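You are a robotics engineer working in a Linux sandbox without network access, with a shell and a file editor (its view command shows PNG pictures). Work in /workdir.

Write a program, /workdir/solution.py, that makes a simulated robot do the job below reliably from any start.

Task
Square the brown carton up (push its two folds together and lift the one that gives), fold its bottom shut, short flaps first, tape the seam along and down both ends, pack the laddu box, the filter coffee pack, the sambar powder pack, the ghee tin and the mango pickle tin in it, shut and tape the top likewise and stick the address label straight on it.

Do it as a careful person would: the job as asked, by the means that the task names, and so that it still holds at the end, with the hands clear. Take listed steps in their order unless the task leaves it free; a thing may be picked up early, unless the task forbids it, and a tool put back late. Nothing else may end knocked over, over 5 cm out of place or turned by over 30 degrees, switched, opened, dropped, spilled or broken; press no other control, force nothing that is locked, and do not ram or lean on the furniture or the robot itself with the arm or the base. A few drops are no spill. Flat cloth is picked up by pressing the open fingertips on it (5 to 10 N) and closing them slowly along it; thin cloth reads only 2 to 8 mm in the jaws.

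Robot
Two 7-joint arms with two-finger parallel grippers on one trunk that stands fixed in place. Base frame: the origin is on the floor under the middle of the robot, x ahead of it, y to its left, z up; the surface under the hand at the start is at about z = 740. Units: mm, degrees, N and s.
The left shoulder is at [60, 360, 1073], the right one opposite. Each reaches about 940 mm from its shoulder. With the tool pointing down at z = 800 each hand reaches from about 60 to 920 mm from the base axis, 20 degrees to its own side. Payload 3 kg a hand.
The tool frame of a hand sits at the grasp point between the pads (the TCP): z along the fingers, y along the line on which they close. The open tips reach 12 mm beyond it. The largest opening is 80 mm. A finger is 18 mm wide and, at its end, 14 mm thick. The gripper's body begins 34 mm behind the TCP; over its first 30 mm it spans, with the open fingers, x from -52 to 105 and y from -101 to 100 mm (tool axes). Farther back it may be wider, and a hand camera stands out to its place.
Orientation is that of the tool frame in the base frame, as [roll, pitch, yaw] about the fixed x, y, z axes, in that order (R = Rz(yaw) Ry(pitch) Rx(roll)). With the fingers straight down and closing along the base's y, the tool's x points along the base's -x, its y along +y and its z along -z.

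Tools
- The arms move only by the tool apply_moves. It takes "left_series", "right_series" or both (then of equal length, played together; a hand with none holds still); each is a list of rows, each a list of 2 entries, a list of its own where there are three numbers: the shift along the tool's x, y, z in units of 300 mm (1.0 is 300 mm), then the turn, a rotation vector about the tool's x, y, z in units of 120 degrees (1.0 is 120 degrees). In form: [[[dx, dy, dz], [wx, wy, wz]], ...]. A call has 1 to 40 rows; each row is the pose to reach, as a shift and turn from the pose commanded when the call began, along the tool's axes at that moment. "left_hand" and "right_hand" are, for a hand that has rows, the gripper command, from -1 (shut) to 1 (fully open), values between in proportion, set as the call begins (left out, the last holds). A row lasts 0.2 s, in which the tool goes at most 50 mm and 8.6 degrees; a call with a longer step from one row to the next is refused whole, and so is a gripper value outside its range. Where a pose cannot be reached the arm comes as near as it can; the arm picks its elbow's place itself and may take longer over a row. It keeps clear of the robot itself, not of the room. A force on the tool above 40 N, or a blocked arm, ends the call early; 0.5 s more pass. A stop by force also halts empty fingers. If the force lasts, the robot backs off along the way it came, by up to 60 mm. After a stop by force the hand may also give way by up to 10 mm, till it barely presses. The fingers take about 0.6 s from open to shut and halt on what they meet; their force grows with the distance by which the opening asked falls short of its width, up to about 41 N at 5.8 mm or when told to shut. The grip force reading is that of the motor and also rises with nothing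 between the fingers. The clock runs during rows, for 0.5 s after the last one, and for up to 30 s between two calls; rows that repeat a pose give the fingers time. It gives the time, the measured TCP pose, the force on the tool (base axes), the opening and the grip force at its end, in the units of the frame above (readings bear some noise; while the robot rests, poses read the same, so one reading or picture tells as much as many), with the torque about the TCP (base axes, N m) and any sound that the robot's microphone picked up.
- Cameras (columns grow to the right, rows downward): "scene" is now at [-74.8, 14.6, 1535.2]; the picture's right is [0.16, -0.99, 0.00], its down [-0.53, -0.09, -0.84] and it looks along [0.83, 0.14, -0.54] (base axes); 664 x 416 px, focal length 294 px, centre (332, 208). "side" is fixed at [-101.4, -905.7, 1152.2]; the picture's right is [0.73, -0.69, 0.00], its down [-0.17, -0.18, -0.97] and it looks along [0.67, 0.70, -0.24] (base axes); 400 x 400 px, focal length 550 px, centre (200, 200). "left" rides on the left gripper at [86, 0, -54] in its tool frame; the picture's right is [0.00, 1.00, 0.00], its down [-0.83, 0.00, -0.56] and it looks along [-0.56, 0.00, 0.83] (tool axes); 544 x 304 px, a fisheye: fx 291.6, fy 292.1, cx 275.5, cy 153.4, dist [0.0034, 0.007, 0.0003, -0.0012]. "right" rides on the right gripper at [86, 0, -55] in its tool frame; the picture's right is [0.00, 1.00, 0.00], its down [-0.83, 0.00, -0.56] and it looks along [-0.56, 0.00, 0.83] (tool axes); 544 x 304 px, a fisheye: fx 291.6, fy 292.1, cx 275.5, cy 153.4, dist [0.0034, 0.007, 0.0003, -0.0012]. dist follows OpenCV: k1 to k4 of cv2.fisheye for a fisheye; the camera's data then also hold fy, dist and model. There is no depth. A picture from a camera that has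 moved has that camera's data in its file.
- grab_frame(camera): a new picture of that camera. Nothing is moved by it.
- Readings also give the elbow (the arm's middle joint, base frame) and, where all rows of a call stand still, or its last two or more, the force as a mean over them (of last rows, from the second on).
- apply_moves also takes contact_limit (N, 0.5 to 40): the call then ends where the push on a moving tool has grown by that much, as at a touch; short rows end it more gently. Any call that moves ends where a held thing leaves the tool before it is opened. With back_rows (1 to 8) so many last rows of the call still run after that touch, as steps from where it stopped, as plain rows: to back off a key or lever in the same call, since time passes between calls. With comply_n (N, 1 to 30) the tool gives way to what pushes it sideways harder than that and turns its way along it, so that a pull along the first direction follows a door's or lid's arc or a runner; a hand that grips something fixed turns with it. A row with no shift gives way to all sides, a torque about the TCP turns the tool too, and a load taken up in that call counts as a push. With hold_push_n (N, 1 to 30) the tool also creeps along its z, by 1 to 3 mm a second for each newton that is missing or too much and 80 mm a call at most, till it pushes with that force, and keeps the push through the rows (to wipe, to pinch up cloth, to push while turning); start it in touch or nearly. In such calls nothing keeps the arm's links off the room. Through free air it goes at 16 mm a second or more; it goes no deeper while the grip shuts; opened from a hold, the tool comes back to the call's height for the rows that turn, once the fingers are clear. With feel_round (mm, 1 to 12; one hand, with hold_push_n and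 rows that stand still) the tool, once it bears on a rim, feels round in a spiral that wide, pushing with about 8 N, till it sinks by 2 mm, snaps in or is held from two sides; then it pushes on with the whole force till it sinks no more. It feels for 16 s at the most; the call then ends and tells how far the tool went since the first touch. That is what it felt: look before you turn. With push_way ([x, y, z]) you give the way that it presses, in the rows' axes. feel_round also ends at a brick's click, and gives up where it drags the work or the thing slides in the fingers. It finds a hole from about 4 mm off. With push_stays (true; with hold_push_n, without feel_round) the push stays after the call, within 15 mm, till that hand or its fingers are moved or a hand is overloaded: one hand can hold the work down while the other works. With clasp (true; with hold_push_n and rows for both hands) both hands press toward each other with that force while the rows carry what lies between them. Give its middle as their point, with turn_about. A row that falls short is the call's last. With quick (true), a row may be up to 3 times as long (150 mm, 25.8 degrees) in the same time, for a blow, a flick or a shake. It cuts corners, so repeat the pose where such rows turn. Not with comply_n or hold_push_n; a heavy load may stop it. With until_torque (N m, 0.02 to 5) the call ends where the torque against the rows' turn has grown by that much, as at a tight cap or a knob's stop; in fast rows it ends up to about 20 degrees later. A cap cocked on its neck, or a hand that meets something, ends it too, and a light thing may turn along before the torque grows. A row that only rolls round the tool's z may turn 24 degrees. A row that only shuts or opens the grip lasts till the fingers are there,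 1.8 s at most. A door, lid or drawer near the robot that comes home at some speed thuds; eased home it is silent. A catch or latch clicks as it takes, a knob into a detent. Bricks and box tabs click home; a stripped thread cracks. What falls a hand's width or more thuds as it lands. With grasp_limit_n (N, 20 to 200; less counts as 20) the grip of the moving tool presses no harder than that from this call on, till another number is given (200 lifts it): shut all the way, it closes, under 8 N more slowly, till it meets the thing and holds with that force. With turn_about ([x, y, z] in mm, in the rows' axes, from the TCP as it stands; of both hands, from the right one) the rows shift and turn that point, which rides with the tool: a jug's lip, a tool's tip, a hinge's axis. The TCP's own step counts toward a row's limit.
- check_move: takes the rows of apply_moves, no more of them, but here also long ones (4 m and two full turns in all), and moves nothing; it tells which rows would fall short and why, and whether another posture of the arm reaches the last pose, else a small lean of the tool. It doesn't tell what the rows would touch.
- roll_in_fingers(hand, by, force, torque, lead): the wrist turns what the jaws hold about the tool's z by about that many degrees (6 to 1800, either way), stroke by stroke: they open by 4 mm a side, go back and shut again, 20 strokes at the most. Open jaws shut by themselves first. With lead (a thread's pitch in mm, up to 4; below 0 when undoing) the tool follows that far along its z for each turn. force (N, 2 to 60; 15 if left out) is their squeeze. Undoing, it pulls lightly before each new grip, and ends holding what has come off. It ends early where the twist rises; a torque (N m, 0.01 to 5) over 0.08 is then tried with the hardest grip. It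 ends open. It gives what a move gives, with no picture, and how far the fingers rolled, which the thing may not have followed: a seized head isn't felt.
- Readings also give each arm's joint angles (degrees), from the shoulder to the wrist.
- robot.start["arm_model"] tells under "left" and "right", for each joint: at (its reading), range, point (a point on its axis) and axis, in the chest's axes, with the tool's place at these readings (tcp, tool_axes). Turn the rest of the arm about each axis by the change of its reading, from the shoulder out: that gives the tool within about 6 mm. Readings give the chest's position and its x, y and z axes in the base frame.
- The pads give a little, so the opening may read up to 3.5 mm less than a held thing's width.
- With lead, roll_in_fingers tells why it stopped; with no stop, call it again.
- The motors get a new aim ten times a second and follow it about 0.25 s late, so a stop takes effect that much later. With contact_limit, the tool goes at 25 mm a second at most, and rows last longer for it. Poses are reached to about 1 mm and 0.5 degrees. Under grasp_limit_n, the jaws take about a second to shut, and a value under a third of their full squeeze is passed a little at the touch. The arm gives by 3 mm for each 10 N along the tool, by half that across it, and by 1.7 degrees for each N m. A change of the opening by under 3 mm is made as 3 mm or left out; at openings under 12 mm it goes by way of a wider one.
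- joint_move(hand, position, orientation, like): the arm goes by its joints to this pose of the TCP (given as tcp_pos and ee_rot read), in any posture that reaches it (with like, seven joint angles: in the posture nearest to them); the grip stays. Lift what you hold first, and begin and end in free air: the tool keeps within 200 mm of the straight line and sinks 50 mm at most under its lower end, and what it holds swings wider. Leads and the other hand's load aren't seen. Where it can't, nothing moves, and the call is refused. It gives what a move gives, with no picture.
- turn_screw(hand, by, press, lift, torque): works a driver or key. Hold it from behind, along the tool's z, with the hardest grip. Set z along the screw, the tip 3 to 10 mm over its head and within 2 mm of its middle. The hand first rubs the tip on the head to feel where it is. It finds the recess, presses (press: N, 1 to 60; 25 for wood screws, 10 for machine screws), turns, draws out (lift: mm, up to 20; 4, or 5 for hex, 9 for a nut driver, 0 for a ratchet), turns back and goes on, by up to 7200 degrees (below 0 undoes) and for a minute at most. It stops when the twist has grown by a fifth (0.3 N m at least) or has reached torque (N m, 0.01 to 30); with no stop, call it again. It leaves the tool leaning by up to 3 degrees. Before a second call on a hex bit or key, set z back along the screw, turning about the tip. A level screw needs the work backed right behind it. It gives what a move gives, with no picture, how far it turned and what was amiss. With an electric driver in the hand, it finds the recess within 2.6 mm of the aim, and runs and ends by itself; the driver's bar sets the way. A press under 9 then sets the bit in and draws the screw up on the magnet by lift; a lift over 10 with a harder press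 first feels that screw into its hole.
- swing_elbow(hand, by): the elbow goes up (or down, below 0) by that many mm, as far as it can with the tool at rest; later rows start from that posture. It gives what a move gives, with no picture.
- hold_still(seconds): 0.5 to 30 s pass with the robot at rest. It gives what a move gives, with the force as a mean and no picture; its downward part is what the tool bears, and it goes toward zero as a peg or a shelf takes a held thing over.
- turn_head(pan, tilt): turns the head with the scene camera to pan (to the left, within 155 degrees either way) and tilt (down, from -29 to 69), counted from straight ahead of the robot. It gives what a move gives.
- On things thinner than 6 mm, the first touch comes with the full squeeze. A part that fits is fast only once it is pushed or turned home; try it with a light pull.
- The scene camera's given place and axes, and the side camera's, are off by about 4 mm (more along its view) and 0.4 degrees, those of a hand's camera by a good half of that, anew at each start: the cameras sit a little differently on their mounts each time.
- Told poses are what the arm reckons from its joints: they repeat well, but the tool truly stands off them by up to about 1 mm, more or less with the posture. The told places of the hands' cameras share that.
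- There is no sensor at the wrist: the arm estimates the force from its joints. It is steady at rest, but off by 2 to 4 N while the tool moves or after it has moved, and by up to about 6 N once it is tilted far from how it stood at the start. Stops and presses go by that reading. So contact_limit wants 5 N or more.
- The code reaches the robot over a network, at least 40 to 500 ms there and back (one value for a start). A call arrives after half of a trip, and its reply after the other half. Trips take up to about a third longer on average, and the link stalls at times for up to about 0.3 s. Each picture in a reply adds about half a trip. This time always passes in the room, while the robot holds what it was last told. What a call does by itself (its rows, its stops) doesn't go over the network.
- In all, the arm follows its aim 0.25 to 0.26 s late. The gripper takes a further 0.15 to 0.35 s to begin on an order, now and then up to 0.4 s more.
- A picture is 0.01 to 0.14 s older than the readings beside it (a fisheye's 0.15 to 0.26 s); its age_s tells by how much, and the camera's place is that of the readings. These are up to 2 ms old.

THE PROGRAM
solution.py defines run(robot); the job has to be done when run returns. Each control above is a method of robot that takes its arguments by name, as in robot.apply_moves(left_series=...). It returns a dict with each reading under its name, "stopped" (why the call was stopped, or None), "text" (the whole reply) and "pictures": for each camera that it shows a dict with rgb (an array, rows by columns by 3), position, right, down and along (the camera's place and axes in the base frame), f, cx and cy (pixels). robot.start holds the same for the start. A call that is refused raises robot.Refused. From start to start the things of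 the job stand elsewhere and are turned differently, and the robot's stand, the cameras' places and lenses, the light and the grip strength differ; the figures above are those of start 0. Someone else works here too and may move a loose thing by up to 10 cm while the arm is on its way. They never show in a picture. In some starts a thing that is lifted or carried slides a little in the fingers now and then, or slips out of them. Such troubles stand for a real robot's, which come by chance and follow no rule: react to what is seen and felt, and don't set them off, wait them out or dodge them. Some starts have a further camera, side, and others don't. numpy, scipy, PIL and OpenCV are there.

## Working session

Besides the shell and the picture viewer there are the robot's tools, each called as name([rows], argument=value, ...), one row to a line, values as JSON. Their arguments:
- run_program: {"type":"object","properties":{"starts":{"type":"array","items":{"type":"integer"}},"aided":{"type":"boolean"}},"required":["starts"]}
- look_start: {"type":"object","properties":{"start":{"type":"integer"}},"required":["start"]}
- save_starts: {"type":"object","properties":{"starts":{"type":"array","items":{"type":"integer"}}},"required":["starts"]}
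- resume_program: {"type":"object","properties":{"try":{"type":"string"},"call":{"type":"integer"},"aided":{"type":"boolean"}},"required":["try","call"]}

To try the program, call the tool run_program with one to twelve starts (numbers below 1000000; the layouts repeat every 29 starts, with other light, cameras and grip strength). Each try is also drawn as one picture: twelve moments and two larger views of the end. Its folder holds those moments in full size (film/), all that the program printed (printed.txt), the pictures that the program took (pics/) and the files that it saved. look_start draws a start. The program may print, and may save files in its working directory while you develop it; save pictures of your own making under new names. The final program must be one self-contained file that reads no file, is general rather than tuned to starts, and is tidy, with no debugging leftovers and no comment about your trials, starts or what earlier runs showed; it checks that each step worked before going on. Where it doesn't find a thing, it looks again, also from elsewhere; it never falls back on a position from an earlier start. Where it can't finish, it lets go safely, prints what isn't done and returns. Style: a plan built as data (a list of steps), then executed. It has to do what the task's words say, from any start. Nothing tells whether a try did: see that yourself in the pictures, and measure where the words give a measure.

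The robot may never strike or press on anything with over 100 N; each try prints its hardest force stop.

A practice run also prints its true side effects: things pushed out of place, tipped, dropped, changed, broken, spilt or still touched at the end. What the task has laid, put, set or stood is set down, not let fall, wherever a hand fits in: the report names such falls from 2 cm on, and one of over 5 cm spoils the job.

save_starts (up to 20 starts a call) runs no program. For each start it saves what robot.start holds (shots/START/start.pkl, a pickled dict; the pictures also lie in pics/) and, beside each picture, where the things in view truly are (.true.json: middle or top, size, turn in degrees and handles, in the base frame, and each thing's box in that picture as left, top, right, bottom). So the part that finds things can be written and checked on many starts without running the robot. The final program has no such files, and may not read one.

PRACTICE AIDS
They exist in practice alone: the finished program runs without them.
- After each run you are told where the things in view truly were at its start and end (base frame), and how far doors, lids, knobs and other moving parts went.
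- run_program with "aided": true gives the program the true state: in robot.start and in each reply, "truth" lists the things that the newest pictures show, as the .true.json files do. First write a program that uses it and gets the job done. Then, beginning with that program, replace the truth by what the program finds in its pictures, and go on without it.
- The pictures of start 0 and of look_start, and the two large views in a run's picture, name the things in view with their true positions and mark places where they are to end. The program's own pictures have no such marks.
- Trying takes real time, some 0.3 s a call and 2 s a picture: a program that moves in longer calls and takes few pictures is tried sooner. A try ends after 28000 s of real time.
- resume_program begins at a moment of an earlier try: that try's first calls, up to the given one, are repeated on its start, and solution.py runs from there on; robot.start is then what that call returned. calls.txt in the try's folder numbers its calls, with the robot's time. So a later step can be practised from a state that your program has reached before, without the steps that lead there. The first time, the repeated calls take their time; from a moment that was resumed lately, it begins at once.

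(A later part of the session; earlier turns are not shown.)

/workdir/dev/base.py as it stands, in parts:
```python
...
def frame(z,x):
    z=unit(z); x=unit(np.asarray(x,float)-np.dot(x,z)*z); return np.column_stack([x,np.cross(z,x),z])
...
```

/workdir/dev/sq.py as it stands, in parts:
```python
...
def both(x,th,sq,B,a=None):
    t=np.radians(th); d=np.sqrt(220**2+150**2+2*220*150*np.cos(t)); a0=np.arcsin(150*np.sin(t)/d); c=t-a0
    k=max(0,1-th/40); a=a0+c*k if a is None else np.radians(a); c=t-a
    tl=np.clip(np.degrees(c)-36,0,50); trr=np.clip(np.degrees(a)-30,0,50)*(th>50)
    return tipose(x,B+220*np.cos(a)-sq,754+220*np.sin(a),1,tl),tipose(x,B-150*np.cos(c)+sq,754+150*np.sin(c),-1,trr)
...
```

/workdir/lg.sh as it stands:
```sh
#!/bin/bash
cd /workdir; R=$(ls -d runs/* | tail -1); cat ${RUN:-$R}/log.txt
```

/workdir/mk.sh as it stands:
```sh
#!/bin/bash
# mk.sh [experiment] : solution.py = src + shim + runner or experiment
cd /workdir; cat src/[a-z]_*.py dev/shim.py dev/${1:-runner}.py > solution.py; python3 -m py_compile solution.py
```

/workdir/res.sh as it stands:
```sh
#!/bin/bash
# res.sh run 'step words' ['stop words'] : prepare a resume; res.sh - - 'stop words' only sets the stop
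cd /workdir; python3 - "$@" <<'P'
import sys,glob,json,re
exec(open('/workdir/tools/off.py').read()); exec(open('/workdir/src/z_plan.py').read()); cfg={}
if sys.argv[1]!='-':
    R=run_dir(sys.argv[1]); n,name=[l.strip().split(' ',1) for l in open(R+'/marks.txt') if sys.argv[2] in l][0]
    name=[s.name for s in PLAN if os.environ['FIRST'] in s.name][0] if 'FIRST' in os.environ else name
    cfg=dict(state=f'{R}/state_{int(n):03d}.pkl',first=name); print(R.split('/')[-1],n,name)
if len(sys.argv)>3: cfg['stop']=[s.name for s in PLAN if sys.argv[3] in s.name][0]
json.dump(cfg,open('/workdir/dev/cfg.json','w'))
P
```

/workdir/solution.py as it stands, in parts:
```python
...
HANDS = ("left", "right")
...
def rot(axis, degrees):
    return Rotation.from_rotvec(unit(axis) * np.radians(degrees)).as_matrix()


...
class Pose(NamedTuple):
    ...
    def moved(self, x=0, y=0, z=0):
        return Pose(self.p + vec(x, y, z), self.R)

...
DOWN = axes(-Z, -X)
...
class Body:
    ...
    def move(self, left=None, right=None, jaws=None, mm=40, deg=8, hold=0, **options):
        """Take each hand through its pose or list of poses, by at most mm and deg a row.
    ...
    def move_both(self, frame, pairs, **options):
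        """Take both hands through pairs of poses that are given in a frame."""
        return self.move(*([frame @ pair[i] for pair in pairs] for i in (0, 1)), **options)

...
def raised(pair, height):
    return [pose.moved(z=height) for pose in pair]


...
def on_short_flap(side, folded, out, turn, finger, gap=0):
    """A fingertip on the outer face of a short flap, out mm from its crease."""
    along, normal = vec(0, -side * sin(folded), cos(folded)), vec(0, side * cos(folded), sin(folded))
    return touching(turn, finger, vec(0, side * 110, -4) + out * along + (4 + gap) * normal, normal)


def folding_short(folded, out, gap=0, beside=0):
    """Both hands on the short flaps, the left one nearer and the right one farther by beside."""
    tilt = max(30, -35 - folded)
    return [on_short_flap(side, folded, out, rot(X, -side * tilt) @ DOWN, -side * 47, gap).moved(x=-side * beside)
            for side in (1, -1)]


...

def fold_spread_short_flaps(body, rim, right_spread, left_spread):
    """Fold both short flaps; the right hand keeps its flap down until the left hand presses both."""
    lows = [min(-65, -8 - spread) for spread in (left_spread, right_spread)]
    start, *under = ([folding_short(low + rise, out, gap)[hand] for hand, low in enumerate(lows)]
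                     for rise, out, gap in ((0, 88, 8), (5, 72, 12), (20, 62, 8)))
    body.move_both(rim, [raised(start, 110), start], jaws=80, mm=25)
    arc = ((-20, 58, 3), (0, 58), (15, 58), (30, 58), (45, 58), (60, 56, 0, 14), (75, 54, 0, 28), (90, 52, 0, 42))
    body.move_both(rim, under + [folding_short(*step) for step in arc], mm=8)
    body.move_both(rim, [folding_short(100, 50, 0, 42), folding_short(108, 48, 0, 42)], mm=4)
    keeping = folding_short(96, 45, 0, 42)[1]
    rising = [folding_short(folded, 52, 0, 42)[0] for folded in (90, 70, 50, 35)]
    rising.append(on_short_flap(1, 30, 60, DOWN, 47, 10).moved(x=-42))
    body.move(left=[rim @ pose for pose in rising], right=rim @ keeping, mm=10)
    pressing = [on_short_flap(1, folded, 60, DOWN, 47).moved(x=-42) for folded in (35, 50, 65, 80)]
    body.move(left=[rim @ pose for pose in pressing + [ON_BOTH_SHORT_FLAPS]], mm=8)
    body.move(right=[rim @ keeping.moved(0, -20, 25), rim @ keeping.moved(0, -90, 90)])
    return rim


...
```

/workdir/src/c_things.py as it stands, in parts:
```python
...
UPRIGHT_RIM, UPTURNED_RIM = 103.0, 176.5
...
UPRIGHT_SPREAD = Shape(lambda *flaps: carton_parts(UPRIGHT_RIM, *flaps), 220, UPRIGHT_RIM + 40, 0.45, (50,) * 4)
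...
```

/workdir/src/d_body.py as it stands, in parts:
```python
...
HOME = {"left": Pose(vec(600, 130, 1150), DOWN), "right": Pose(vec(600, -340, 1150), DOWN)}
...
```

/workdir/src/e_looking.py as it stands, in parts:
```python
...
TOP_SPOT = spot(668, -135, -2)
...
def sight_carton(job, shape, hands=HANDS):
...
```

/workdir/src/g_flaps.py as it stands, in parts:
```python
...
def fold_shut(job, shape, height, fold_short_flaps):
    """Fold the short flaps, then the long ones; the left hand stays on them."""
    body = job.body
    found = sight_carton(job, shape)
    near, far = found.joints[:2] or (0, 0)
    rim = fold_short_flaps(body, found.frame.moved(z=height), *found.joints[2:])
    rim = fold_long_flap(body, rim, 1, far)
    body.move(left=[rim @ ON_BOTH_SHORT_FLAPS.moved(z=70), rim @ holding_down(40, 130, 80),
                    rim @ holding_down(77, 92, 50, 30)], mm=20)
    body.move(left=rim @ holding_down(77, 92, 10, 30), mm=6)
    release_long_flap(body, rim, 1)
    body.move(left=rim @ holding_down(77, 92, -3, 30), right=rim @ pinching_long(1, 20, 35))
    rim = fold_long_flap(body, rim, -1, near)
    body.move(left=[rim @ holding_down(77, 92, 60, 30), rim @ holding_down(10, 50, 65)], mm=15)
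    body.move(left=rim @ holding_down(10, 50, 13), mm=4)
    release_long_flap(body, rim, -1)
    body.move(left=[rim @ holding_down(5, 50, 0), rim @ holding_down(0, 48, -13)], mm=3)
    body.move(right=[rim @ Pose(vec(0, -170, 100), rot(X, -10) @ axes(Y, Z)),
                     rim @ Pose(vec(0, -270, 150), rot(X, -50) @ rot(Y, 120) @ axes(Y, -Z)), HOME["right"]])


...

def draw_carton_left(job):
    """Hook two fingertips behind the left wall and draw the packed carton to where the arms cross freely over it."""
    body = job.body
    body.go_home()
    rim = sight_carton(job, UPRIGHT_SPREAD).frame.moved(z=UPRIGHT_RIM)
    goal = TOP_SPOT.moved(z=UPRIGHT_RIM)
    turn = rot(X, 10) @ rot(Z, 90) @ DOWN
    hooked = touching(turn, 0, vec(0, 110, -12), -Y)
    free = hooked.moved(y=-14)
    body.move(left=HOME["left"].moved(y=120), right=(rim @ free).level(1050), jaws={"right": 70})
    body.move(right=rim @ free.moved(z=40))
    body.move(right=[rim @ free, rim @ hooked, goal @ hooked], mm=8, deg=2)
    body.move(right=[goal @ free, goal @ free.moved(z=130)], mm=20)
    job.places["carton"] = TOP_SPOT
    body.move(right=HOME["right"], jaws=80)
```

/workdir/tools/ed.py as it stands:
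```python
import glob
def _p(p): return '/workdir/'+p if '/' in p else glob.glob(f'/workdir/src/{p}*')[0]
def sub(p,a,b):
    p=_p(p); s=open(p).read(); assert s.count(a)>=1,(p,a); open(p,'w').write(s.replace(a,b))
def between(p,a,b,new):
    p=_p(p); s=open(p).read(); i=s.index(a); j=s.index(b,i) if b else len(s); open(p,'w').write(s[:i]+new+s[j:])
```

```bash
cd /workdir; ./lg.sh | cut -c1-260; ls runs/109_start87 | head -40
```

```text
=== fold the top shut @378 t=758 real=622
#379 L[630,-6,1072] R[630,-264,1073] | C[738,-137,792]-4 btf=-50 ftf=-51 ltf=-90 lw=88 
   see UPRIGHT_SPREAD [659,-136] -2.9 [54,57,50,90] m0.83 s0.95 err[-1.7 -4.7] 1.1 
#382 L[671,83,810] e[1,0,45]/1 F[-4,-1,2] w79.6 q[-4,48,19,99,68,53,-47] R[647,-379,881] e[0,-1,43]/0 w80.0 q[-4,25,-4,115,42,52,-35] | C[738,-137,792]-4 ltf=-90 lw=88 rtf=-52 stopped in row 14 (left hand): the force on the tool passed its limit at 40 N (the r
!! Trouble in 'fold the top shut': the arm stopped: stopped in row 14 (left hand): the force on the tool passed its limit at 40 N (the readings are from after the stop); the commanded pose is now the measured one
#385 L[671,83,811] w79.6 | C[738,-137,792]-4 ltf=-90 lw=88 rtf=-52 
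#386 L[673,118,828] | C[738,-137,792]-4 btf=-50 ltf=-90 lw=88 rtf=-52 
#387 L[672,121,1050] e[-1,3,0]/1 F[-4,0,-1] | C[738,-137,792]-4 btf=-50 ftf=-51 ltf=-90 rtf=-52 
#388 R[647,-378,883] w80.0 | C[738,-137,792]-4 btf=-50 ftf=-51 ltf=-90 rtf=-52 
#389 R[647,-379,1052] | C[738,-137,792]-4 btf=-50 ftf=-51 ltf=-90 lw=88 rtf=-52 
#390 Jl [15,4,8,101,-1,74,24] 
#391 Jr [4,-4,-2,112,0,72,2] 
#392 L[621,-7,1072] R[621,-266,1073] | C[738,-137,792]-4 btf=-50 ftf=-51 ltf=-90 lw=88 rtf=-52 
   see UPRIGHT_SPREAD [659,-137] -3.1 [52,56,49,90] m0.83 s0.98 err[-1.6 -5. ] 0.9 
#395 L[672,83,810] e[1,0,44]/1 F[-4,-1,-2] w79.6 q[-4,48,20,99,68,53,-47] R[647,-379,880] e[1,-1,42]/0 w80.0 q[-6,25,-3,115,41,52,-35] | C[738,-138,792]-4 ltf=-90 lw=88 rtf=-52 stopped in row 14 (left hand): the force on the tool passed its limit at 40 N (the 
!! Trouble in 'fold the top shut': the arm stopped: stopped in row 14 (left hand): the force on the tool passed its limit at 40 N (the readings are from after the stop); the commanded pose is now the measured one
#398 L[671,82,810] w79.6 | C[738,-138,792]-4 ltf=-90 lw=88 rtf=-52 
#399 L[673,119,828] | C[738,-138,792]-4 btf=-50 ftf=-51 ltf=-90 lw=88 rtf=-52 
#400 L[673,120,1050] | C[738,-138,792]-4 btf=-50 ftf=-51 ltf=-90 rtf=-52 
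#401 R[646,-379,881] w80.0 | C[738,-138,792]-4 btf=-50 ftf=-51 ltf=-90 rtf=-52 
#402 R[647,-379,1052] | C[738,-138,792]-4 btf=-50 ftf=-51 ltf=-90 lw=88 rtf=-52 
#403 Jl [16,5,7,101,-1,75,23] 
#404 Jr [2,-4,0,111,0,72,2] 
FAIL fold the top shut
calls.txt
film
film.png
log.txt
marks.txt
p380_left.json
p380_left.png
p381_right.json
p381_right.png
p383_scene.json
p383_scene.png
p384_side.json
p384_side.png
p393_left.json
p393_left.png
p394_right.json
p394_right.png
p396_scene.json
p396_scene.png
p397_side.json
p397_side.png
p405_scene.json
p405_scene.png
p406_side.json
p406_side.png
pics
printed.txt
solution.py
state_378.pkl
truth_380.json
truth_381.json
truth_383.json
truth_384.json
truth_393.json
truth_394.json
truth_396.json
truth_397.json
truth_405.json
truth_406.json
```

```bash
cd /workdir; grep -n -E "ltf=-(6|7|8|9|10)|===" runs/091_start87/log.txt | cut -c1-220 | sed -n 1,60p
```

```text
1:=== find the things @0 t=0 real=0
9:=== clear the work area @10 t=10 real=14
30:=== square the carton up @31 t=52 real=46
45:=== stand the carton bottom up @47 t=88 real=92
60:=== fold the bottom shut @63 t=119 real=127
89:=== tape the bottom @92 t=190 real=208
132:=== turn the carton upright @134 t=313 real=389
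145:=== spread the top flaps @147 t=346 real=431
150:#153 L[716,19,827] F[-3,-1,4] R[601,-400,827] | C[733,-208,792]-16 ltf=-104 lw=88 rtf=-104 
162:=== pack the laddu box @165 t=386 real=472
200:=== pack the filter coffee pack @206 t=459 real=555
231:=== pack the sambar powder pack @238 t=518 real=618
270:#283 L[737,4,888] | C[732,-209,792]-16 btf=-50 ftf=-51 ltf=-61 lw=88 
274:#288 L[736,7,888] | C[731,-211,792]-16 btf=-50 ftf=-51 ltf=-63 lw=88 
279:#294 L[737,6,1050] | C[724,-227,792]-17 btf=-50 ftf=-51 ltf=-74 lw=88 rtf=-52 lad[645,-249,765]-16 fil[668,-165,765]-16 
280:#295 R[600,-340,1150] | C[724,-227,792]-17 btf=-50 ftf=-51 ltf=-74 lw=88 rtf=-52 
283:#298 L[630,170,1051] | C[724,-227,792]-17 btf=-50 ftf=-51 ltf=-74 lw=88 rtf=-52 
284:#299 L[737,8,990] w79.6 | C[724,-227,792]-17 btf=-50 ftf=-51 ltf=-74 lw=88 rtf=-52 
285:#300 L[736,8,887] | C[724,-227,792]-17 btf=-50 ftf=-51 ltf=-74 lw=88 
287:#302 L[650,230,1079] w79.6 | C[724,-227,792]-17 btf=-50 ftf=-51 ltf=-74 rtf=-52 
288:#304 L[736,8,991] w79.6 | C[724,-227,792]-17 btf=-50 ftf=-51 ltf=-74 lw=88 rtf=-52 
289:#305 L[736,7,887] | C[724,-227,792]-17 btf=-50 ftf=-51 ltf=-74 lw=88 
295:#311 L[735,7,990] | C[717,-243,792]-18 btf=-50 ftf=-51 ltf=-90 lw=88 rtf=-52 lad[638,-264,765]-16 fil[662,-181,765]-16 sam[736,8,977]8t1 
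296:#312 L[652,114,817] | C[717,-243,792]-18 btf=-50 ftf=-51 ltf=-90 lw=88 rtf=-52 sam[653,115,804]-12t1 
297:#313 L[652,114,769] | C[717,-243,792]-18 btf=-50 ftf=-51 ltf=-90 lw=88 rtf=-52 sam[653,114,755]-12 stopped in row 9 (left hand): the force on the tool changed by as much as was asked; the c
298:#314 L[653,114,769] w60.1 | C[717,-243,792]-18 btf=-50 ftf=-51 ltf=-90 lw=88 rtf=-52 
299:#315 L[652,114,991] | C[717,-243,792]-18 btf=-50 ftf=-51 ltf=-90 lw=88 rtf=-52 
300:#316 L[652,114,990] w80.0 | C[717,-243,792]-18 btf=-50 ftf=-51 ltf=-90 lw=88 rtf=-52 
301:#317 L[652,114,887] F[-3,-3,-1] | C[717,-243,792]-18 btf=-50 ftf=-51 ltf=-90 lw=88 rtf=-52 
303:#319 L[652,114,792] w73.0 | C[717,-243,792]-18 btf=-50 ftf=-51 ltf=-90 lw=88 rtf=-52 
304:#320 L[653,115,767] | C[717,-243,792]-18 btf=-50 ftf=-51 ltf=-90 lw=88 rtf=-52 
305:#321 L[653,115,767] w49.1 g16 | C[717,-243,792]-18 btf=-50 ftf=-51 ltf=-90 lw=88 rtf=-52 
307:#323 L[653,114,990] | C[717,-243,792]-18 btf=-50 ftf=-51 ltf=-90 lw=88 rtf=-52 sam[653,114,978]-12 
308:#324 R[617,-252,1085] | C[717,-243,792]-18 btf=-50 ftf=-51 ltf=-90 lw=88 rtf=-52 
310:#326 R[603,-283,1084] | C[717,-243,792]-18 btf=-50 ftf=-51 ltf=-90 lw=88 rtf=-52 
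312:#328 R[600,-420,1150] | C[717,-243,792]-18 btf=-50 ftf=-51 ltf=-90 lw=88 rtf=-52 
313:#329 L[654,-195,868] F[-3,-3,-2] | C[717,-243,792]-18 btf=-50 ftf=-51 ltf=-90 lw=88 sam[655,-192,856]-17t12 
314:#330 L[654,-195,817] | C[717,-243,792]-18 btf=-50 ftf=-51 ltf=-90 lw=88 sam[655,-192,806]-17t12 
315:#331 L[654,-195,817] w60.1 | C[717,-243,792]-18 btf=-50 ftf=-51 ltf=-90 lw=88 sam[656,-189,798]-17 
316:#332 L[645,-187,989] | C[717,-243,792]-18 btf=-50 ftf=-51 ltf=-90 lw=88 rtf=-52 
317:#333 L[645,-187,989] w80.0 | C[717,-243,792]-18 btf=-50 ftf=-51 ltf=-90 lw=88 rtf=-52 
318:=== pack the ghee tin @334 t=671 real=795
319:#335 L[741,133,990] w80.0 | C[717,-243,792]-18 btf=-50 ftf=-51 ltf=-90 lw=88 rtf=-52 
320:#336 L[742,133,898] | C[717,-243,792]-18 btf=-50 ftf=-51 ltf=-90 lw=88 rtf=-52 
322:#338 L[742,135,803] w76.0 | C[717,-243,792]-18 btf=-50 ftf=-51 ltf=-90 lw=88 rtf=-52 
323:#339 L[741,135,778] | C[717,-243,792]-18 btf=-50 ftf=-51 ltf=-90 lw=88 rtf=-52 
324:#340 L[742,135,778] w53.6 g17 | C[717,-243,792]-18 btf=-50 ftf=-51 ltf=-90 lw=88 rtf=-52 
326:#342 L[742,135,990] | C[717,-243,792]-18 btf=-50 ftf=-51 ltf=-90 lw=88 rtf=-52 ghe[741,135,972]-68 
327:#343 R[602,-285,1085] | C[717,-243,792]-18 btf=-50 ftf=-51 ltf=-90 lw=88 rtf=-52 
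329:#345 R[600,-420,1150] | C[717,-243,792]-18 btf=-50 ftf=-51 ltf=-90 lw=88 rtf=-52 
333:#349 L[596,-241,988] | C[717,-243,792]-18 btf=-50 ftf=-51 ltf=-90 lw=88 rtf=-52 
334:#350 L[596,-242,988] w79.6 | C[717,-243,792]-18 btf=-50 ftf=-51 ltf=-90 lw=88 rtf=-52 
335:=== pack the mango pickle tin @351 t=702 real=824
336:#352 L[776,226,991] w79.6 | C[717,-243,792]-18 btf=-50 ftf=-51 ltf=-90 lw=88 rtf=-52 
337:#353 L[776,226,898] | C[717,-243,792]-18 btf=-50 ftf=-51 ltf=-90 lw=88 rtf=-52 
339:#355 L[776,227,803] w75.6 | C[717,-243,792]-18 btf=-50 ftf=-51 ltf=-90 lw=88 rtf=-52 
340:#356 L[776,228,778] | C[717,-243,792]-18 btf=-50 ftf=-51 ltf=-90 lw=88 rtf=-52 
341:#357 L[776,227,778] w53.6 g16 | C[717,-243,792]-18 btf=-50 ftf=-51 ltf=-90 lw=88 rtf=-52 
343:#359 L[775,227,990] F[-1,-3,-3] | C[717,-243,792]-18 btf=-50 ftf=-51 ltf=-90 lw=88 rtf=-52 man[774,227,973]-95 
344:#360 R[601,-284,1085] | C[717,-243,792]-18 btf=-50 ftf=-51 ltf=-90 lw=88 rtf=-52 
```

View /workdir/runs/109_start87/p383_scene.png

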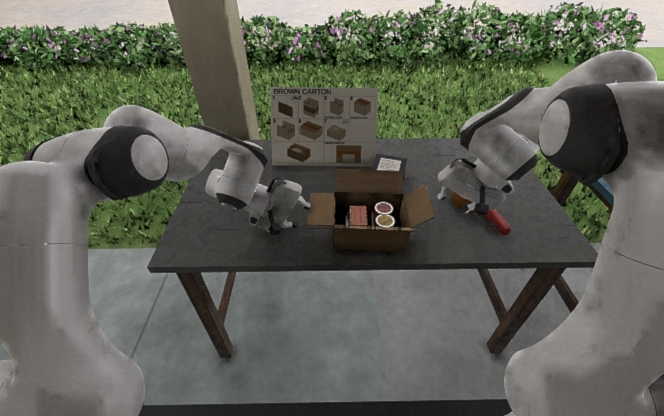

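```bash
cd /workdir; cat > /tmp/e1.py <<'E'
exec(open('/workdir/tools/ed.py').read())
sub('g_flaps','''    tilt = max(30, -35 - folded)
    return [on_short_flap(side, folded, out, rot(X, -side * tilt) @ DOWN, -side * 47, gap).moved(x=-side * beside)''','''    return [on_short_flap(side, folded, out, rot(X, -side * 30) @ DOWN, -side * 47, gap).moved(x=-side * beside)''')
sub('g_flaps','''def fold_spread_short_flaps(body, rim, right_spread, left_spread):
    """Fold both short flaps; the right hand keeps its flap down until the left hand presses both."""
    lows = [min(-65, -8 - spread) for spread in (left_spread, right_spread)]
    start, *under = ([folding_short(low + rise, out, gap)[hand] for hand, low in enumerate(lows)]
                     for rise, out, gap in ((0, 88, 8), (5, 72, 12), (20, 62, 8)))
    body.move_both(rim, [raised(start, 110), start], jaws=80, mm=25)
    arc = ((-20, 58, 3), (0, 58), (15, 58), (30, 58), (45, 58), (60, 56, 0, 14), (75, 54, 0, 28), (90, 52, 0, 42))
    body.move_both(rim, under + [folding_short(*step) for step in arc], mm=8)
''','''def lift_short_flap(body, rim, side, spread):
    """Bend up a short flap that hangs so low that only shut fingers fit under it."""
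    def under(folded, out, gap=0):
        return rim @ on_short_flap(side, folded, out, rot(X, -side * 52) @ DOWN, 0, gap)

    hand, start = HANDS[side < 0], under(-min(spread, 100), 100, 8)
    body.move(**{hand: [start.moved(z=190), start.moved(z=40)]}, jaws=0)
    arc = [under(folded, 62) for folded in np.linspace(-min(spread, 100), 5, 8)]
    body.move(**{hand: [start, under(-min(spread, 100), 66, 8)] + arc + [under(-30, 62), under(-60, 100)]}, mm=8)
    body.move(**{hand: under(-60, 100).moved(z=130)})


def fold_spread_short_flaps(body, rim, right_spread, left_spread):
    """Fold both short flaps; the right hand keeps its flap down until the left hand presses both."""
    for side, spread in ((1, left_spread), (-1, right_spread)):
        if spread > 64:
            lift_short_flap(body, rim, side, spread)
    start = folding_short(-65, 88, 8)
    body.move_both(rim, [raised(start, 110), start], jaws=80, mm=25)
    arc = ((-60, 72, 12), (-45, 62, 8), (-20, 58, 3), (0, 58), (15, 58), (30, 58), (45, 58),
           (60, 56, 0, 14), (75, 54, 0, 28), (90, 52, 0, 42))
    body.move_both(rim, [folding_short(*step) for step in arc], mm=8)
''')
E
python3 /tmp/e1.py; ./mk.sh; grep -n "folding_short(-6" runs/091_start87/solution.py; grep -n -A4 "def fold_spread_short_flaps" runs/091_start87/solution.py | cut -c1-200
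```

```text
788:    start = folding_short(-65, 88, 8)
786:def fold_spread_short_flaps(body, rim):
787-    """Fold both short flaps; the right hand keeps its flap down until the left hand presses both."""
788-    start = folding_short(-65, 88, 8)
789-    body.move_both(rim, [raised(start, 110), start], jaws=80, mm=25)
790-    arc = ((-60, 72, 12), (-45, 62, 8), (-20, 58, 3), (0, 58), (15, 58), (30, 58), (45, 58),
```

resume_program(try="091_start87", call=378, aided=true)

```text
start 87: the program ran to its end; ended at 968 s after 77 calls; force stops 0; side effects: none; picture: runs/110_start87/film.png
truly, at the start (base frame, mm): brown carton middle [691.0, -83.0, 742.0], turned -103.0 degrees; laddu box middle [622.0, 234.0, 757.0], turned 3.0 degrees; brown carton inside top [648.0, -73.0, 818.0], turned -103.0 degrees; filter coffee pack middle [640.0, 135.0, 758.0], turned -11.0 degrees; sambar powder pack middle [863.0, 216.0, 755.0], turned 23.0 degrees; ghee tin middle [741.0, 135.0, 760.0], turned -68.0 degrees; mango pickle tin middle [884.0, 97.0, 760.0], turned -103.0 degrees; address label middle [912.0, -229.0, 815.0], turned -107.0 degrees; brown carton back bottom flap middle [572.0, -210.0, 751.0], turned to 0.0 degrees (shut 90.0, open 0.0); brown carton back wall middle [659.0, -229.0, 751.0], turned to 178.0 degrees (shut 90.0, open 0.0); brown carton right bottom flap middle [568.0, -245.0, 744.0], turned to -0.0 degrees (shut 90.0, open 0.0); brown carton back top flap middle [745.0, -249.0, 751.0], turned to 0.0 degrees (shut 90.0, open 0.0); brown carton front bottom flap middle [605.0, -64.0, 742.0], turned to 0.0 degrees (shut 90.0, open 0.0); brown carton left bottom flap middle [616.0, -30.0, 748.0], turned to 0.0 degrees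 (shut 90.0, open 0.0); brown carton left wall middle [699.0, -49.0, 748.0], turned to 2.0 degrees (shut 90.0, open 0.0); brown carton front top flap middle [778.0, -103.0, 742.0], turned to 0.0 degrees (shut 90.0, open 0.0)
truly, at the end (base frame, mm): brown carton middle [746.0, -151.0, 792.0], turned -93.0 degrees; address label middle [912.0, -229.0, 815.0], turned -107.0 degrees; brown carton right top flap middle [664.0, -223.0, 839.0], turned to 90.0 degrees (shut 90.0, open 0.0); brown carton back top flap middle [630.0, -150.0, 843.0], turned to 90.3 degrees (shut 90.0, open 0.0); brown carton right wall middle [663.0, -261.0, 792.0], turned to 88.3 degrees (shut 90.0, open 0.0); brown carton front top flap middle [708.0, -149.0, 843.0], turned to 90.3 degrees (shut 90.0, open 0.0); brown carton left top flap middle [674.0, -76.0, 839.0], turned to 90.0 degrees (shut 90.0, open 0.0); brown carton left wall middle [675.0, -38.0, 792.0], turned to 88.3 degrees (shut 90.0, open 0.0); brown carton back wall middle [592.0, -148.0, 792.0], turned to 91.7 degrees (shut 90.0, open 0.0)
truly, parts that move: brown carton back bottom flap turns from 90 (shut) to 0 (open) degrees: 0 at the start, 0 to 90.1 on the way, 90 at the end; brown carton back wall turns from 90 (shut) to 0 (open) degrees: 178 at the start, 91.7 to 178 on the way, 91.7 at the end; brown carton right bottom flap turns from 90 (shut) to 0 (open) degrees: -0 at the start, -0 to 89.8 on the way, 89.7 at the end; brown carton back top flap turns from 90 (shut) to 0 (open) degrees: 0 at the start, -49.9 to 90.3 on the way, 90.3 at the end; brown carton front bottom flap turns from 90 (shut) to 0 (open) degrees: 0 at the start, 0 to 90.1 on the way, 90 at the end; brown carton left bottom flap turns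 from 90 (shut) to 0 (open) degrees: 0 at the start, 0 to 89.8 on the way, 89.7 at the end; brown carton left wall turns from 90 (shut) to 0 (open) degrees: 2 at the start, 2 to 88.3 on the way, 88.3 at the end; brown carton front top flap turns from 90 (shut) to 0 (open) degrees: 0 at the start, -50.8 to 90.3 on the way, 90.3 at the end
```

```bash
cd /workdir; ./lg.sh | cut -c1-200
```

```text
=== fold the top shut @378 t=758 real=1
#379 L[629,-6,1073] R[630,-264,1073] | C[738,-137,792]-4 btf=-50 ftf=-51 ltf=-90 lw=88 rtf=-52 
   see UPRIGHT_SPREAD [660,-136] -2.8 [54,58,51,91] m0.82 s0.95 err[-1.3 -4.2] 1.2 
#382 L[670,79,859] w9.4 g0 | C[738,-137,792]-4 btf=-50 ftf=-51 ltf=-90 lw=88 rtf=-52 
#383 L[670,71,882] | C[737,-151,792]-4 btf=-50 ftf=-51 ltf=-36 lw=88 rtf=-52 lad[665,-190,765]-2 fil[668,-104,765]-2 sam[665,-113,798]-3 ghe[630,-191,802]-57 man[686,-194,802]-92 
#384 L[670,71,1011] | C[737,-151,792]-4 btf=-50 ftf=-51 ltf=-36 lw=88 rtf=-52 
#385 L[672,106,838] w79.8 R[648,-378,838] w80.0 | C[737,-151,792]-4 ltf=-36 lw=88 rtf=-52 
#386 L[623,-33,835] R[697,-238,834] | C[736,-150,792]-4 ftf=-51 ltf=85 lw=88 rtf=88 
#387 L[623,-32,820] F[-3,-1,3] R[696,-240,819] | C[736,-150,792]-4 ftf=-51 ltf=106 lw=88 rtf=102 
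#388 L[621,-80,908] R[696,-245,829] | C[736,-150,792]-4 btf=-50 ftf=-51 ltf=30 lw=88 rtf=92 
#389 L[617,-134,855] | C[736,-150,792]-4 btf=-50 ftf=-51 ltf=88 lw=88 rtf=92 
#390 R[691,-334,920] | C[736,-150,792]-4 btf=-50 ltf=88 lw=88 rtf=88 
#391 R[762,-295,861] w70.0 | C[736,-150,792]-4 btf=-50 ltf=88 lw=88 rtf=88 
#392 R[741,-244,899] | C[736,-150,792]-4 btf=-50 ftf=-37 ltf=88 lw=88 rtf=88 
#393 R[741,-243,900] F[-3,0,4] w3.4 g28 | C[736,-150,792]-4 btf=-50 ftf=-11 ltf=88 lw=88 rtf=88 
#394 R[672,-241,871] e[3,-1,7]/2 F[6,-2,13] | C[735,-152,798]-4t92 btf=-50 ftf=65 lw=88 lad[664,-191,768]-3t2 fil[667,-105,768]-3t2 sam[663,-114,801]-3t2 ghe[627,-191,804]-58t2 man[684,-196,806]-93t2 
#395 L[741,-43,911] (rF[5,-1,14]) | C[733,-151,798]-4t92 btf=-50 ftf=65 lw=88 rtf=87 
#396 L[743,-44,879] e[2,-1,8]/1 F[-1,-1,15] (rF[7,-1,8]) | C[733,-152,794]-4t91 btf=-50 ftf=65 lw=88 rtf=87 lad[661,-191,765]-3t1 fil[665,-104,766]-3t1 sam[661,-114,799]-3t1 ghe[626,-191,802]-58t1 man
#397 (lF[-1,-3,14]) R[673,-241,870] e[3,-1,6]/2 F[-3,0,5] w9.6 | C[732,-152,792]-4 btf=-50 ftf=65 lw=88 rtf=87 lad[660,-191,764]-3 fil[663,-104,765]-3 sam[660,-113,798]-3 ghe[625,-191,802]-58 man[681,
#398 R[668,-271,865] | C[732,-152,792]-4 btf=-50 ftf=73 lw=88 rtf=88 
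#399 L[742,-43,860] F[-2,0,6] R[708,-278,903] | C[732,-152,792]-4 ftf=86 lw=88 
#400 R[543,-284,864] w70.0 | C[732,-152,792]-4 btf=-50 ftf=87 lw=88 
#401 R[567,-235,899] F[-4,1,1] | C[732,-152,792]-4 btf=-33 ftf=87 lw=88 
#402 R[568,-235,899] w3.4 g28 | C[736,-150,792]-2 btf=-11 ftf=87 lw=88 lad[666,-192,765]-1 fil[666,-105,765]-1 sam[663,-114,798]-1 ghe[632,-193,802]-56 man[689,-195,802]-90 
#403 R[639,-237,872] e[-1,1,9]/3 F[-10,0,20] | C[742,-151,792]-3t88 btf=63 lw=88 lad[671,-191,767]-1t2 fil[672,-105,767]-1t2 sam[670,-114,800]-2t2 ghe[638,-193,805]-56t2 man[695,-195,803]-91t2 
#404 L[672,-83,926] F[-4,-2,-1] (rF[-10,3,20]) | C[744,-151,792]-4t88 btf=63 ftf=46 ltf=88 lw=88 fil[675,-104,767]-2t2 sam[673,-113,800]-3t2 
#405 L[672,-84,879] e[0,0,4]/0 F[-5,0,10] (rF[-10,2,16]) | C[745,-151,792]-4t89 btf=64 ftf=63 lw=88 lad[674,-191,766]-2t1 fil[675,-105,766]-2t1 sam[673,-114,799]-3t1 ghe[640,-192,804]-57t1 man[697,-19
#406 (lF[-5,1,9]) R[641,-239,870] e[2,0,6]/1 F[-2,-1,15] w8.2 | C[746,-151,792]-3 btf=63 ftf=64 lw=88 lad[674,-191,764]-2 fil[676,-105,765]-2 sam[673,-114,798]-2 ghe[640,-192,802]-57 man[697,-195,802]
#407 R[638,-269,865] F[-3,2,2] | C[746,-151,792]-3 btf=65 ftf=65 lw=88 
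#408 L[668,-84,860] e[6,2,11]/0 F[5,1,18] q[12,49,25,88,16,33,-77] | C[746,-151,792]-3 lw=88 
#409 (lF[6,0,18]) R[600,-340,1151] | C[746,-151,792]-3 lw=88 
=== tape the top @409 t=847 real=104
#410 (lF[6,0,17]) R[621,-195,1046] | C[746,-150,792]-3 lw=88 
   see UPRIGHT_SHUT [665,-146] -2.3  m0.98 s0.76 err[-3.8 -0.4] 0.7 
#412 (lF[5,1,18]) R[715,-536,972] | C[746,-150,792]-3 lw=88 
   see TAPE_GUN [740,-541] 12.3  m0.90 s0.88  
#414 (lF[5,1,18]) R[729,-544,805] w50.4 | C[746,-150,792]-3 lw=88 
#415 (lF[5,2,18]) R[728,-543,774] | C[746,-150,792]-3 lw=88 
#416 (lF[5,1,17]) R[748,-539,769] | C[746,-150,792]-3 lw=88 
#417 (lF[5,1,18]) R[749,-539,770] w22.0 g28 | C[746,-150,792]-3 lw=88 
   handle 0.4578444
#419 (lF[5,2,18]) R[748,-539,794] F[0,0,-4] | C[746,-150,792]-3 lw=88 red[773,-515,793]12 
#420 (lF[5,1,17]) R[720,-511,946] F[0,0,-5] | C[745,-150,792]-3 lw=88 red[703,-518,917]136t75 
#421 (lF[4,1,18]) R[658,-303,974] F[-2,2,-4] | C[745,-150,792]-3 lw=88 red[658,-323,946]-96t90 
   handle 0.380482
#423 (lF[5,1,18]) R[659,-282,974] e[0,-2,0]/2 F[-1,-4,-3] | C[745,-150,792]-3 lw=88 red[659,-304,946]-95t90  heard: rip
#424 (lF[5,1,18]) R[660,-282,994] e[0,-2,0]/2 F[-1,-4,-4] | C[745,-150,792]-3 lw=88 red[660,-303,966]-95t90  heard: rip
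#425 (lF[5,1,17]) R[662,-224,1031] e[0,0,4]/0 F[-2,-1,6] | C[745,-150,792]-3 lw=88 red[662,-244,1002]-93t90  heard: rrrip
#426 L[668,-94,882] | C[745,-150,792]-3 lw=88 
#427 L[600,480,1150] (rF[-2,-1,8]) | C[745,-150,792]-3  
#428 R[671,1,1002] | C[745,-150,792]-3 lw=88 red[670,-32,993]-93t90  heard: rrrrrrip
#429 R[673,58,999] | C[745,-150,792]-3 lw=88 red[672,25,991]-93t90  heard: rrip
#430 R[677,144,914] F[-1,1,-5] | C[745,-150,792]-3 lw=88 red[676,111,922]-93t90 
#431 L[668,-82,877] w0.0 g21 R[677,145,914] F[-1,1,-5] w22.0 g28 | C[745,-150,792]-3 lw=88 
#432 L[669,-82,856] e[1,0,8]/0 F[-8,4,15] R[677,145,914] F[-1,1,-5] | C[745,-150,792]-3 lw=88 
#433 (lF[-4,2,13]) R[675,130,916] e[-1,3,1]/1 F[-1,8,-4] | C[746,-151,792]-3 lw=88 red[674,96,923]-92t90  heard: rip
#434 (lF[-4,1,13]) R[675,130,895] e[-1,3,1]/1 F[-1,6,-5] | C[746,-152,792]-3 lw=88 red[675,96,902]-92t90  heard: rip
#435 (lF[-4,1,13]) R[677,146,877] F[1,1,-6] | C[746,-152,792]-3 lw=88 red[676,112,885]-93t90  heard: rip
#436 L[561,399,1230] | C[746,-151,792]-3 lw=88 
#437 R[674,66,972] F[-2,2,-6] | C[746,-151,792]-3 lw=88 red[674,46,944]-94t90  heard: snap
#438 R[675,48,1064] | C[746,-151,792]-3 lw=88 red[674,28,1035]-94t90 
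   handle 0.32351533
#440 R[721,-511,799] | C[746,-151,792]-3  red[753,-497,797]-7t3 
#441 R[740,-540,789] F[-1,0,-4] | C[746,-151,792]-3  red[766,-517,788]12 
#442 R[740,-541,770] e[0,1,4]/0 F[-1,0,4] | C[746,-151,792]-3  red[767,-517,769]12 
#443 R[740,-541,770] e[0,1,4]/0 w50.0 | C[746,-151,792]-3  
#444 R[729,-544,1024] | C[746,-151,792]-3  
#445 Jr [-8,-4,10,111,1,73,2] 
#446 Jl [20,4,3,101,0,74,23] 
#447 L[627,-17,1032] R[627,-275,1033] | C[746,-151,792]-3 lw=88 
   see UPRIGHT_SHUT [668,-151] -2.9  m0.92 s1.00 err[-1.  -4.2] 0.1 
#450 L[677,28,895] w80.0 R[659,-329,894] w80.0 | C[746,-151,792]-3 lw=88 
#453 L[600,130,1150] R[600,-341,1150] | C[746,-151,792]-3 lw=88 
   tape [30 32 32 29 31 31 32 35 36 38 40 43 45 44 42 36 35 30 29 29 24 26 28 26 26 27 31]
   tape [102  92  93  87  84  84  72]
   tape [94 90 98 93 92 94 92]
=== stick the label on @453 t=968 real=277
```

```bash
cd /workdir; cat > /tmp/e1.py <<'E'
exec(open('/workdir/tools/ed.py').read())
between('g_flaps','def lift_short_flap','    start = folding_short(-65','''def fold_spread_short_flaps(body, rim):
    """Fold both short flaps; the right hand keeps its flap down until the left hand presses both."""
''')
sub('g_flaps','rim = fold_short_flaps(body, found.frame.moved(z=height), *found.joints[2:])','rim = fold_short_flaps(body, found.frame.moved(z=height))')
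sub('g_flaps','''def draw_carton_left(job):''','''def lift_short_flap(body, rim, side, spread):
    """Bend up a short flap that has been pushed so low that only shut fingers fit under it."""
    def under(folded, out, gap=0):
        return rim @ on_short_flap(side, folded, out, rot(X, -side * 52) @ DOWN, 0, gap)

    hand, start = HANDS[side < 0], under(-spread, 100, 8)
    body.move(**{hand: [start.moved(z=190), start.moved(z=40)]}, jaws=0)
    arc = [under(folded, 62) for folded in np.linspace(-spread, -5, 8)]
    body.move(**{hand: [start, under(-spread, 66, 8)] + arc + [under(-30, 62), under(-60, 100)]}, mm=8)
    body.move(**{hand: [under(-60, 100).moved(z=130), HOME[hand]]})


def draw_carton_left(job):''')
sub('g_flaps','''    rim = sight_carton(job, UPRIGHT_SPREAD).frame.moved(z=UPRIGHT_RIM)
    goal = TOP_SPOT.moved(z=UPRIGHT_RIM)
''','''    found = sight_carton(job, UPRIGHT_SPREAD)
    rim, goal = found.frame.moved(z=UPRIGHT_RIM), TOP_SPOT.moved(z=UPRIGHT_RIM)
''')
sub('g_flaps','''    job.places["carton"] = TOP_SPOT
    body.move(right=HOME["right"], jaws=80)
''','''    job.places["carton"] = TOP_SPOT
    body.move(right=HOME["right"], jaws=80)
    for side, spread in zip((-1, 1), found.joints[2:]):
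        if spread > 66:
            lift_short_flap(body, goal, side, min(spread, 100))
''')
E
python3 /tmp/e1.py; ./res.sh -; ./mk.sh; sed -n 52,72p src/g_flaps.py; cat tools/sum.py
```

```text
    note('half', rim.local(found.frame.p), found.frame.yaw - rim.yaw, found.match, found.seen)
    if found.match < UPTURNED_HALF_SHUT.least_match:
        raise Trouble("the short flaps are not folded")
    return rim @ spot(0, rim.local(found.frame.p)[1], 0, 0)


def fold_spread_short_flaps(body, rim):
    """Fold both short flaps; the right hand keeps its flap down until the left hand presses both."""
    start = folding_short(-65, 88, 8)
    body.move_both(rim, [raised(start, 110), start], jaws=80, mm=25)
    arc = ((-60, 72, 12), (-45, 62, 8), (-20, 58, 3), (0, 58), (15, 58), (30, 58), (45, 58),
           (60, 56, 0, 14), (75, 54, 0, 28), (90, 52, 0, 42))
    body.move_both(rim, [folding_short(*step) for step in arc], mm=8)
    body.move_both(rim, [folding_short(100, 50, 0, 42), folding_short(108, 48, 0, 42)], mm=4)
    keeping = folding_short(96, 45, 0, 42)[1]
    rising = [folding_short(folded, 52, 0, 42)[0] for folded in (90, 70, 50, 35)]
    rising.append(on_short_flap(1, 30, 60, DOWN, 47, 10).moved(x=-42))
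    body.move(left=[rim @ pose for pose in rising], right=rim @ keeping, mm=10)
    pressing = [on_short_flap(1, folded, 60, DOWN, 47).moved(x=-42) for folded in (35, 50, 65, 80)]
    body.move(left=[rim @ pose for pose in pressing + [ON_BOTH_SHORT_FLAPS]], mm=8)
    body.move(right=[rim @ keeping.moved(0, -20, 25), rim @ keeping.moved(0, -90, 90)])
import sys,glob,re
for n in sys.argv[1:]:
  for R in sorted(glob.glob(f'/workdir/runs/{int(n):03d}_*')):
    L=open(R+'/log.txt').read().splitlines(); m=[l for l in L if l.startswith('===')]; T='\n'.join(L)
    print(R.split('/')[-1],m[-1],'grip',re.findall(r'w2[12]\.\d g(\d+)',T)[:1],'tube',re.findall(r'see TUBE \S+ \S+ (\S+)',T)[:1],'tape',[min(map(int,x.split())) for x in re.findall(r'tape \[(.*)\]',T)]); k=0
    for i,l in enumerate(L):
        c=lambda: ([x.split()[0] for x in L[:i] if x.startswith('#')] or ['#'])[-1]
        if l.startswith(('!!','FAIL')) or 'MOVED' in l or 'NONE' in l:
            k+=1
            if k<7: print('    ',c(),l[:150])
        elif l.startswith('   label'): print('  ',l[:60])
        elif re.search('heard:.*(thud|crack|clat|knock)',l): print('    ',l.split()[0],l[l.index('heard'):][:80])
```

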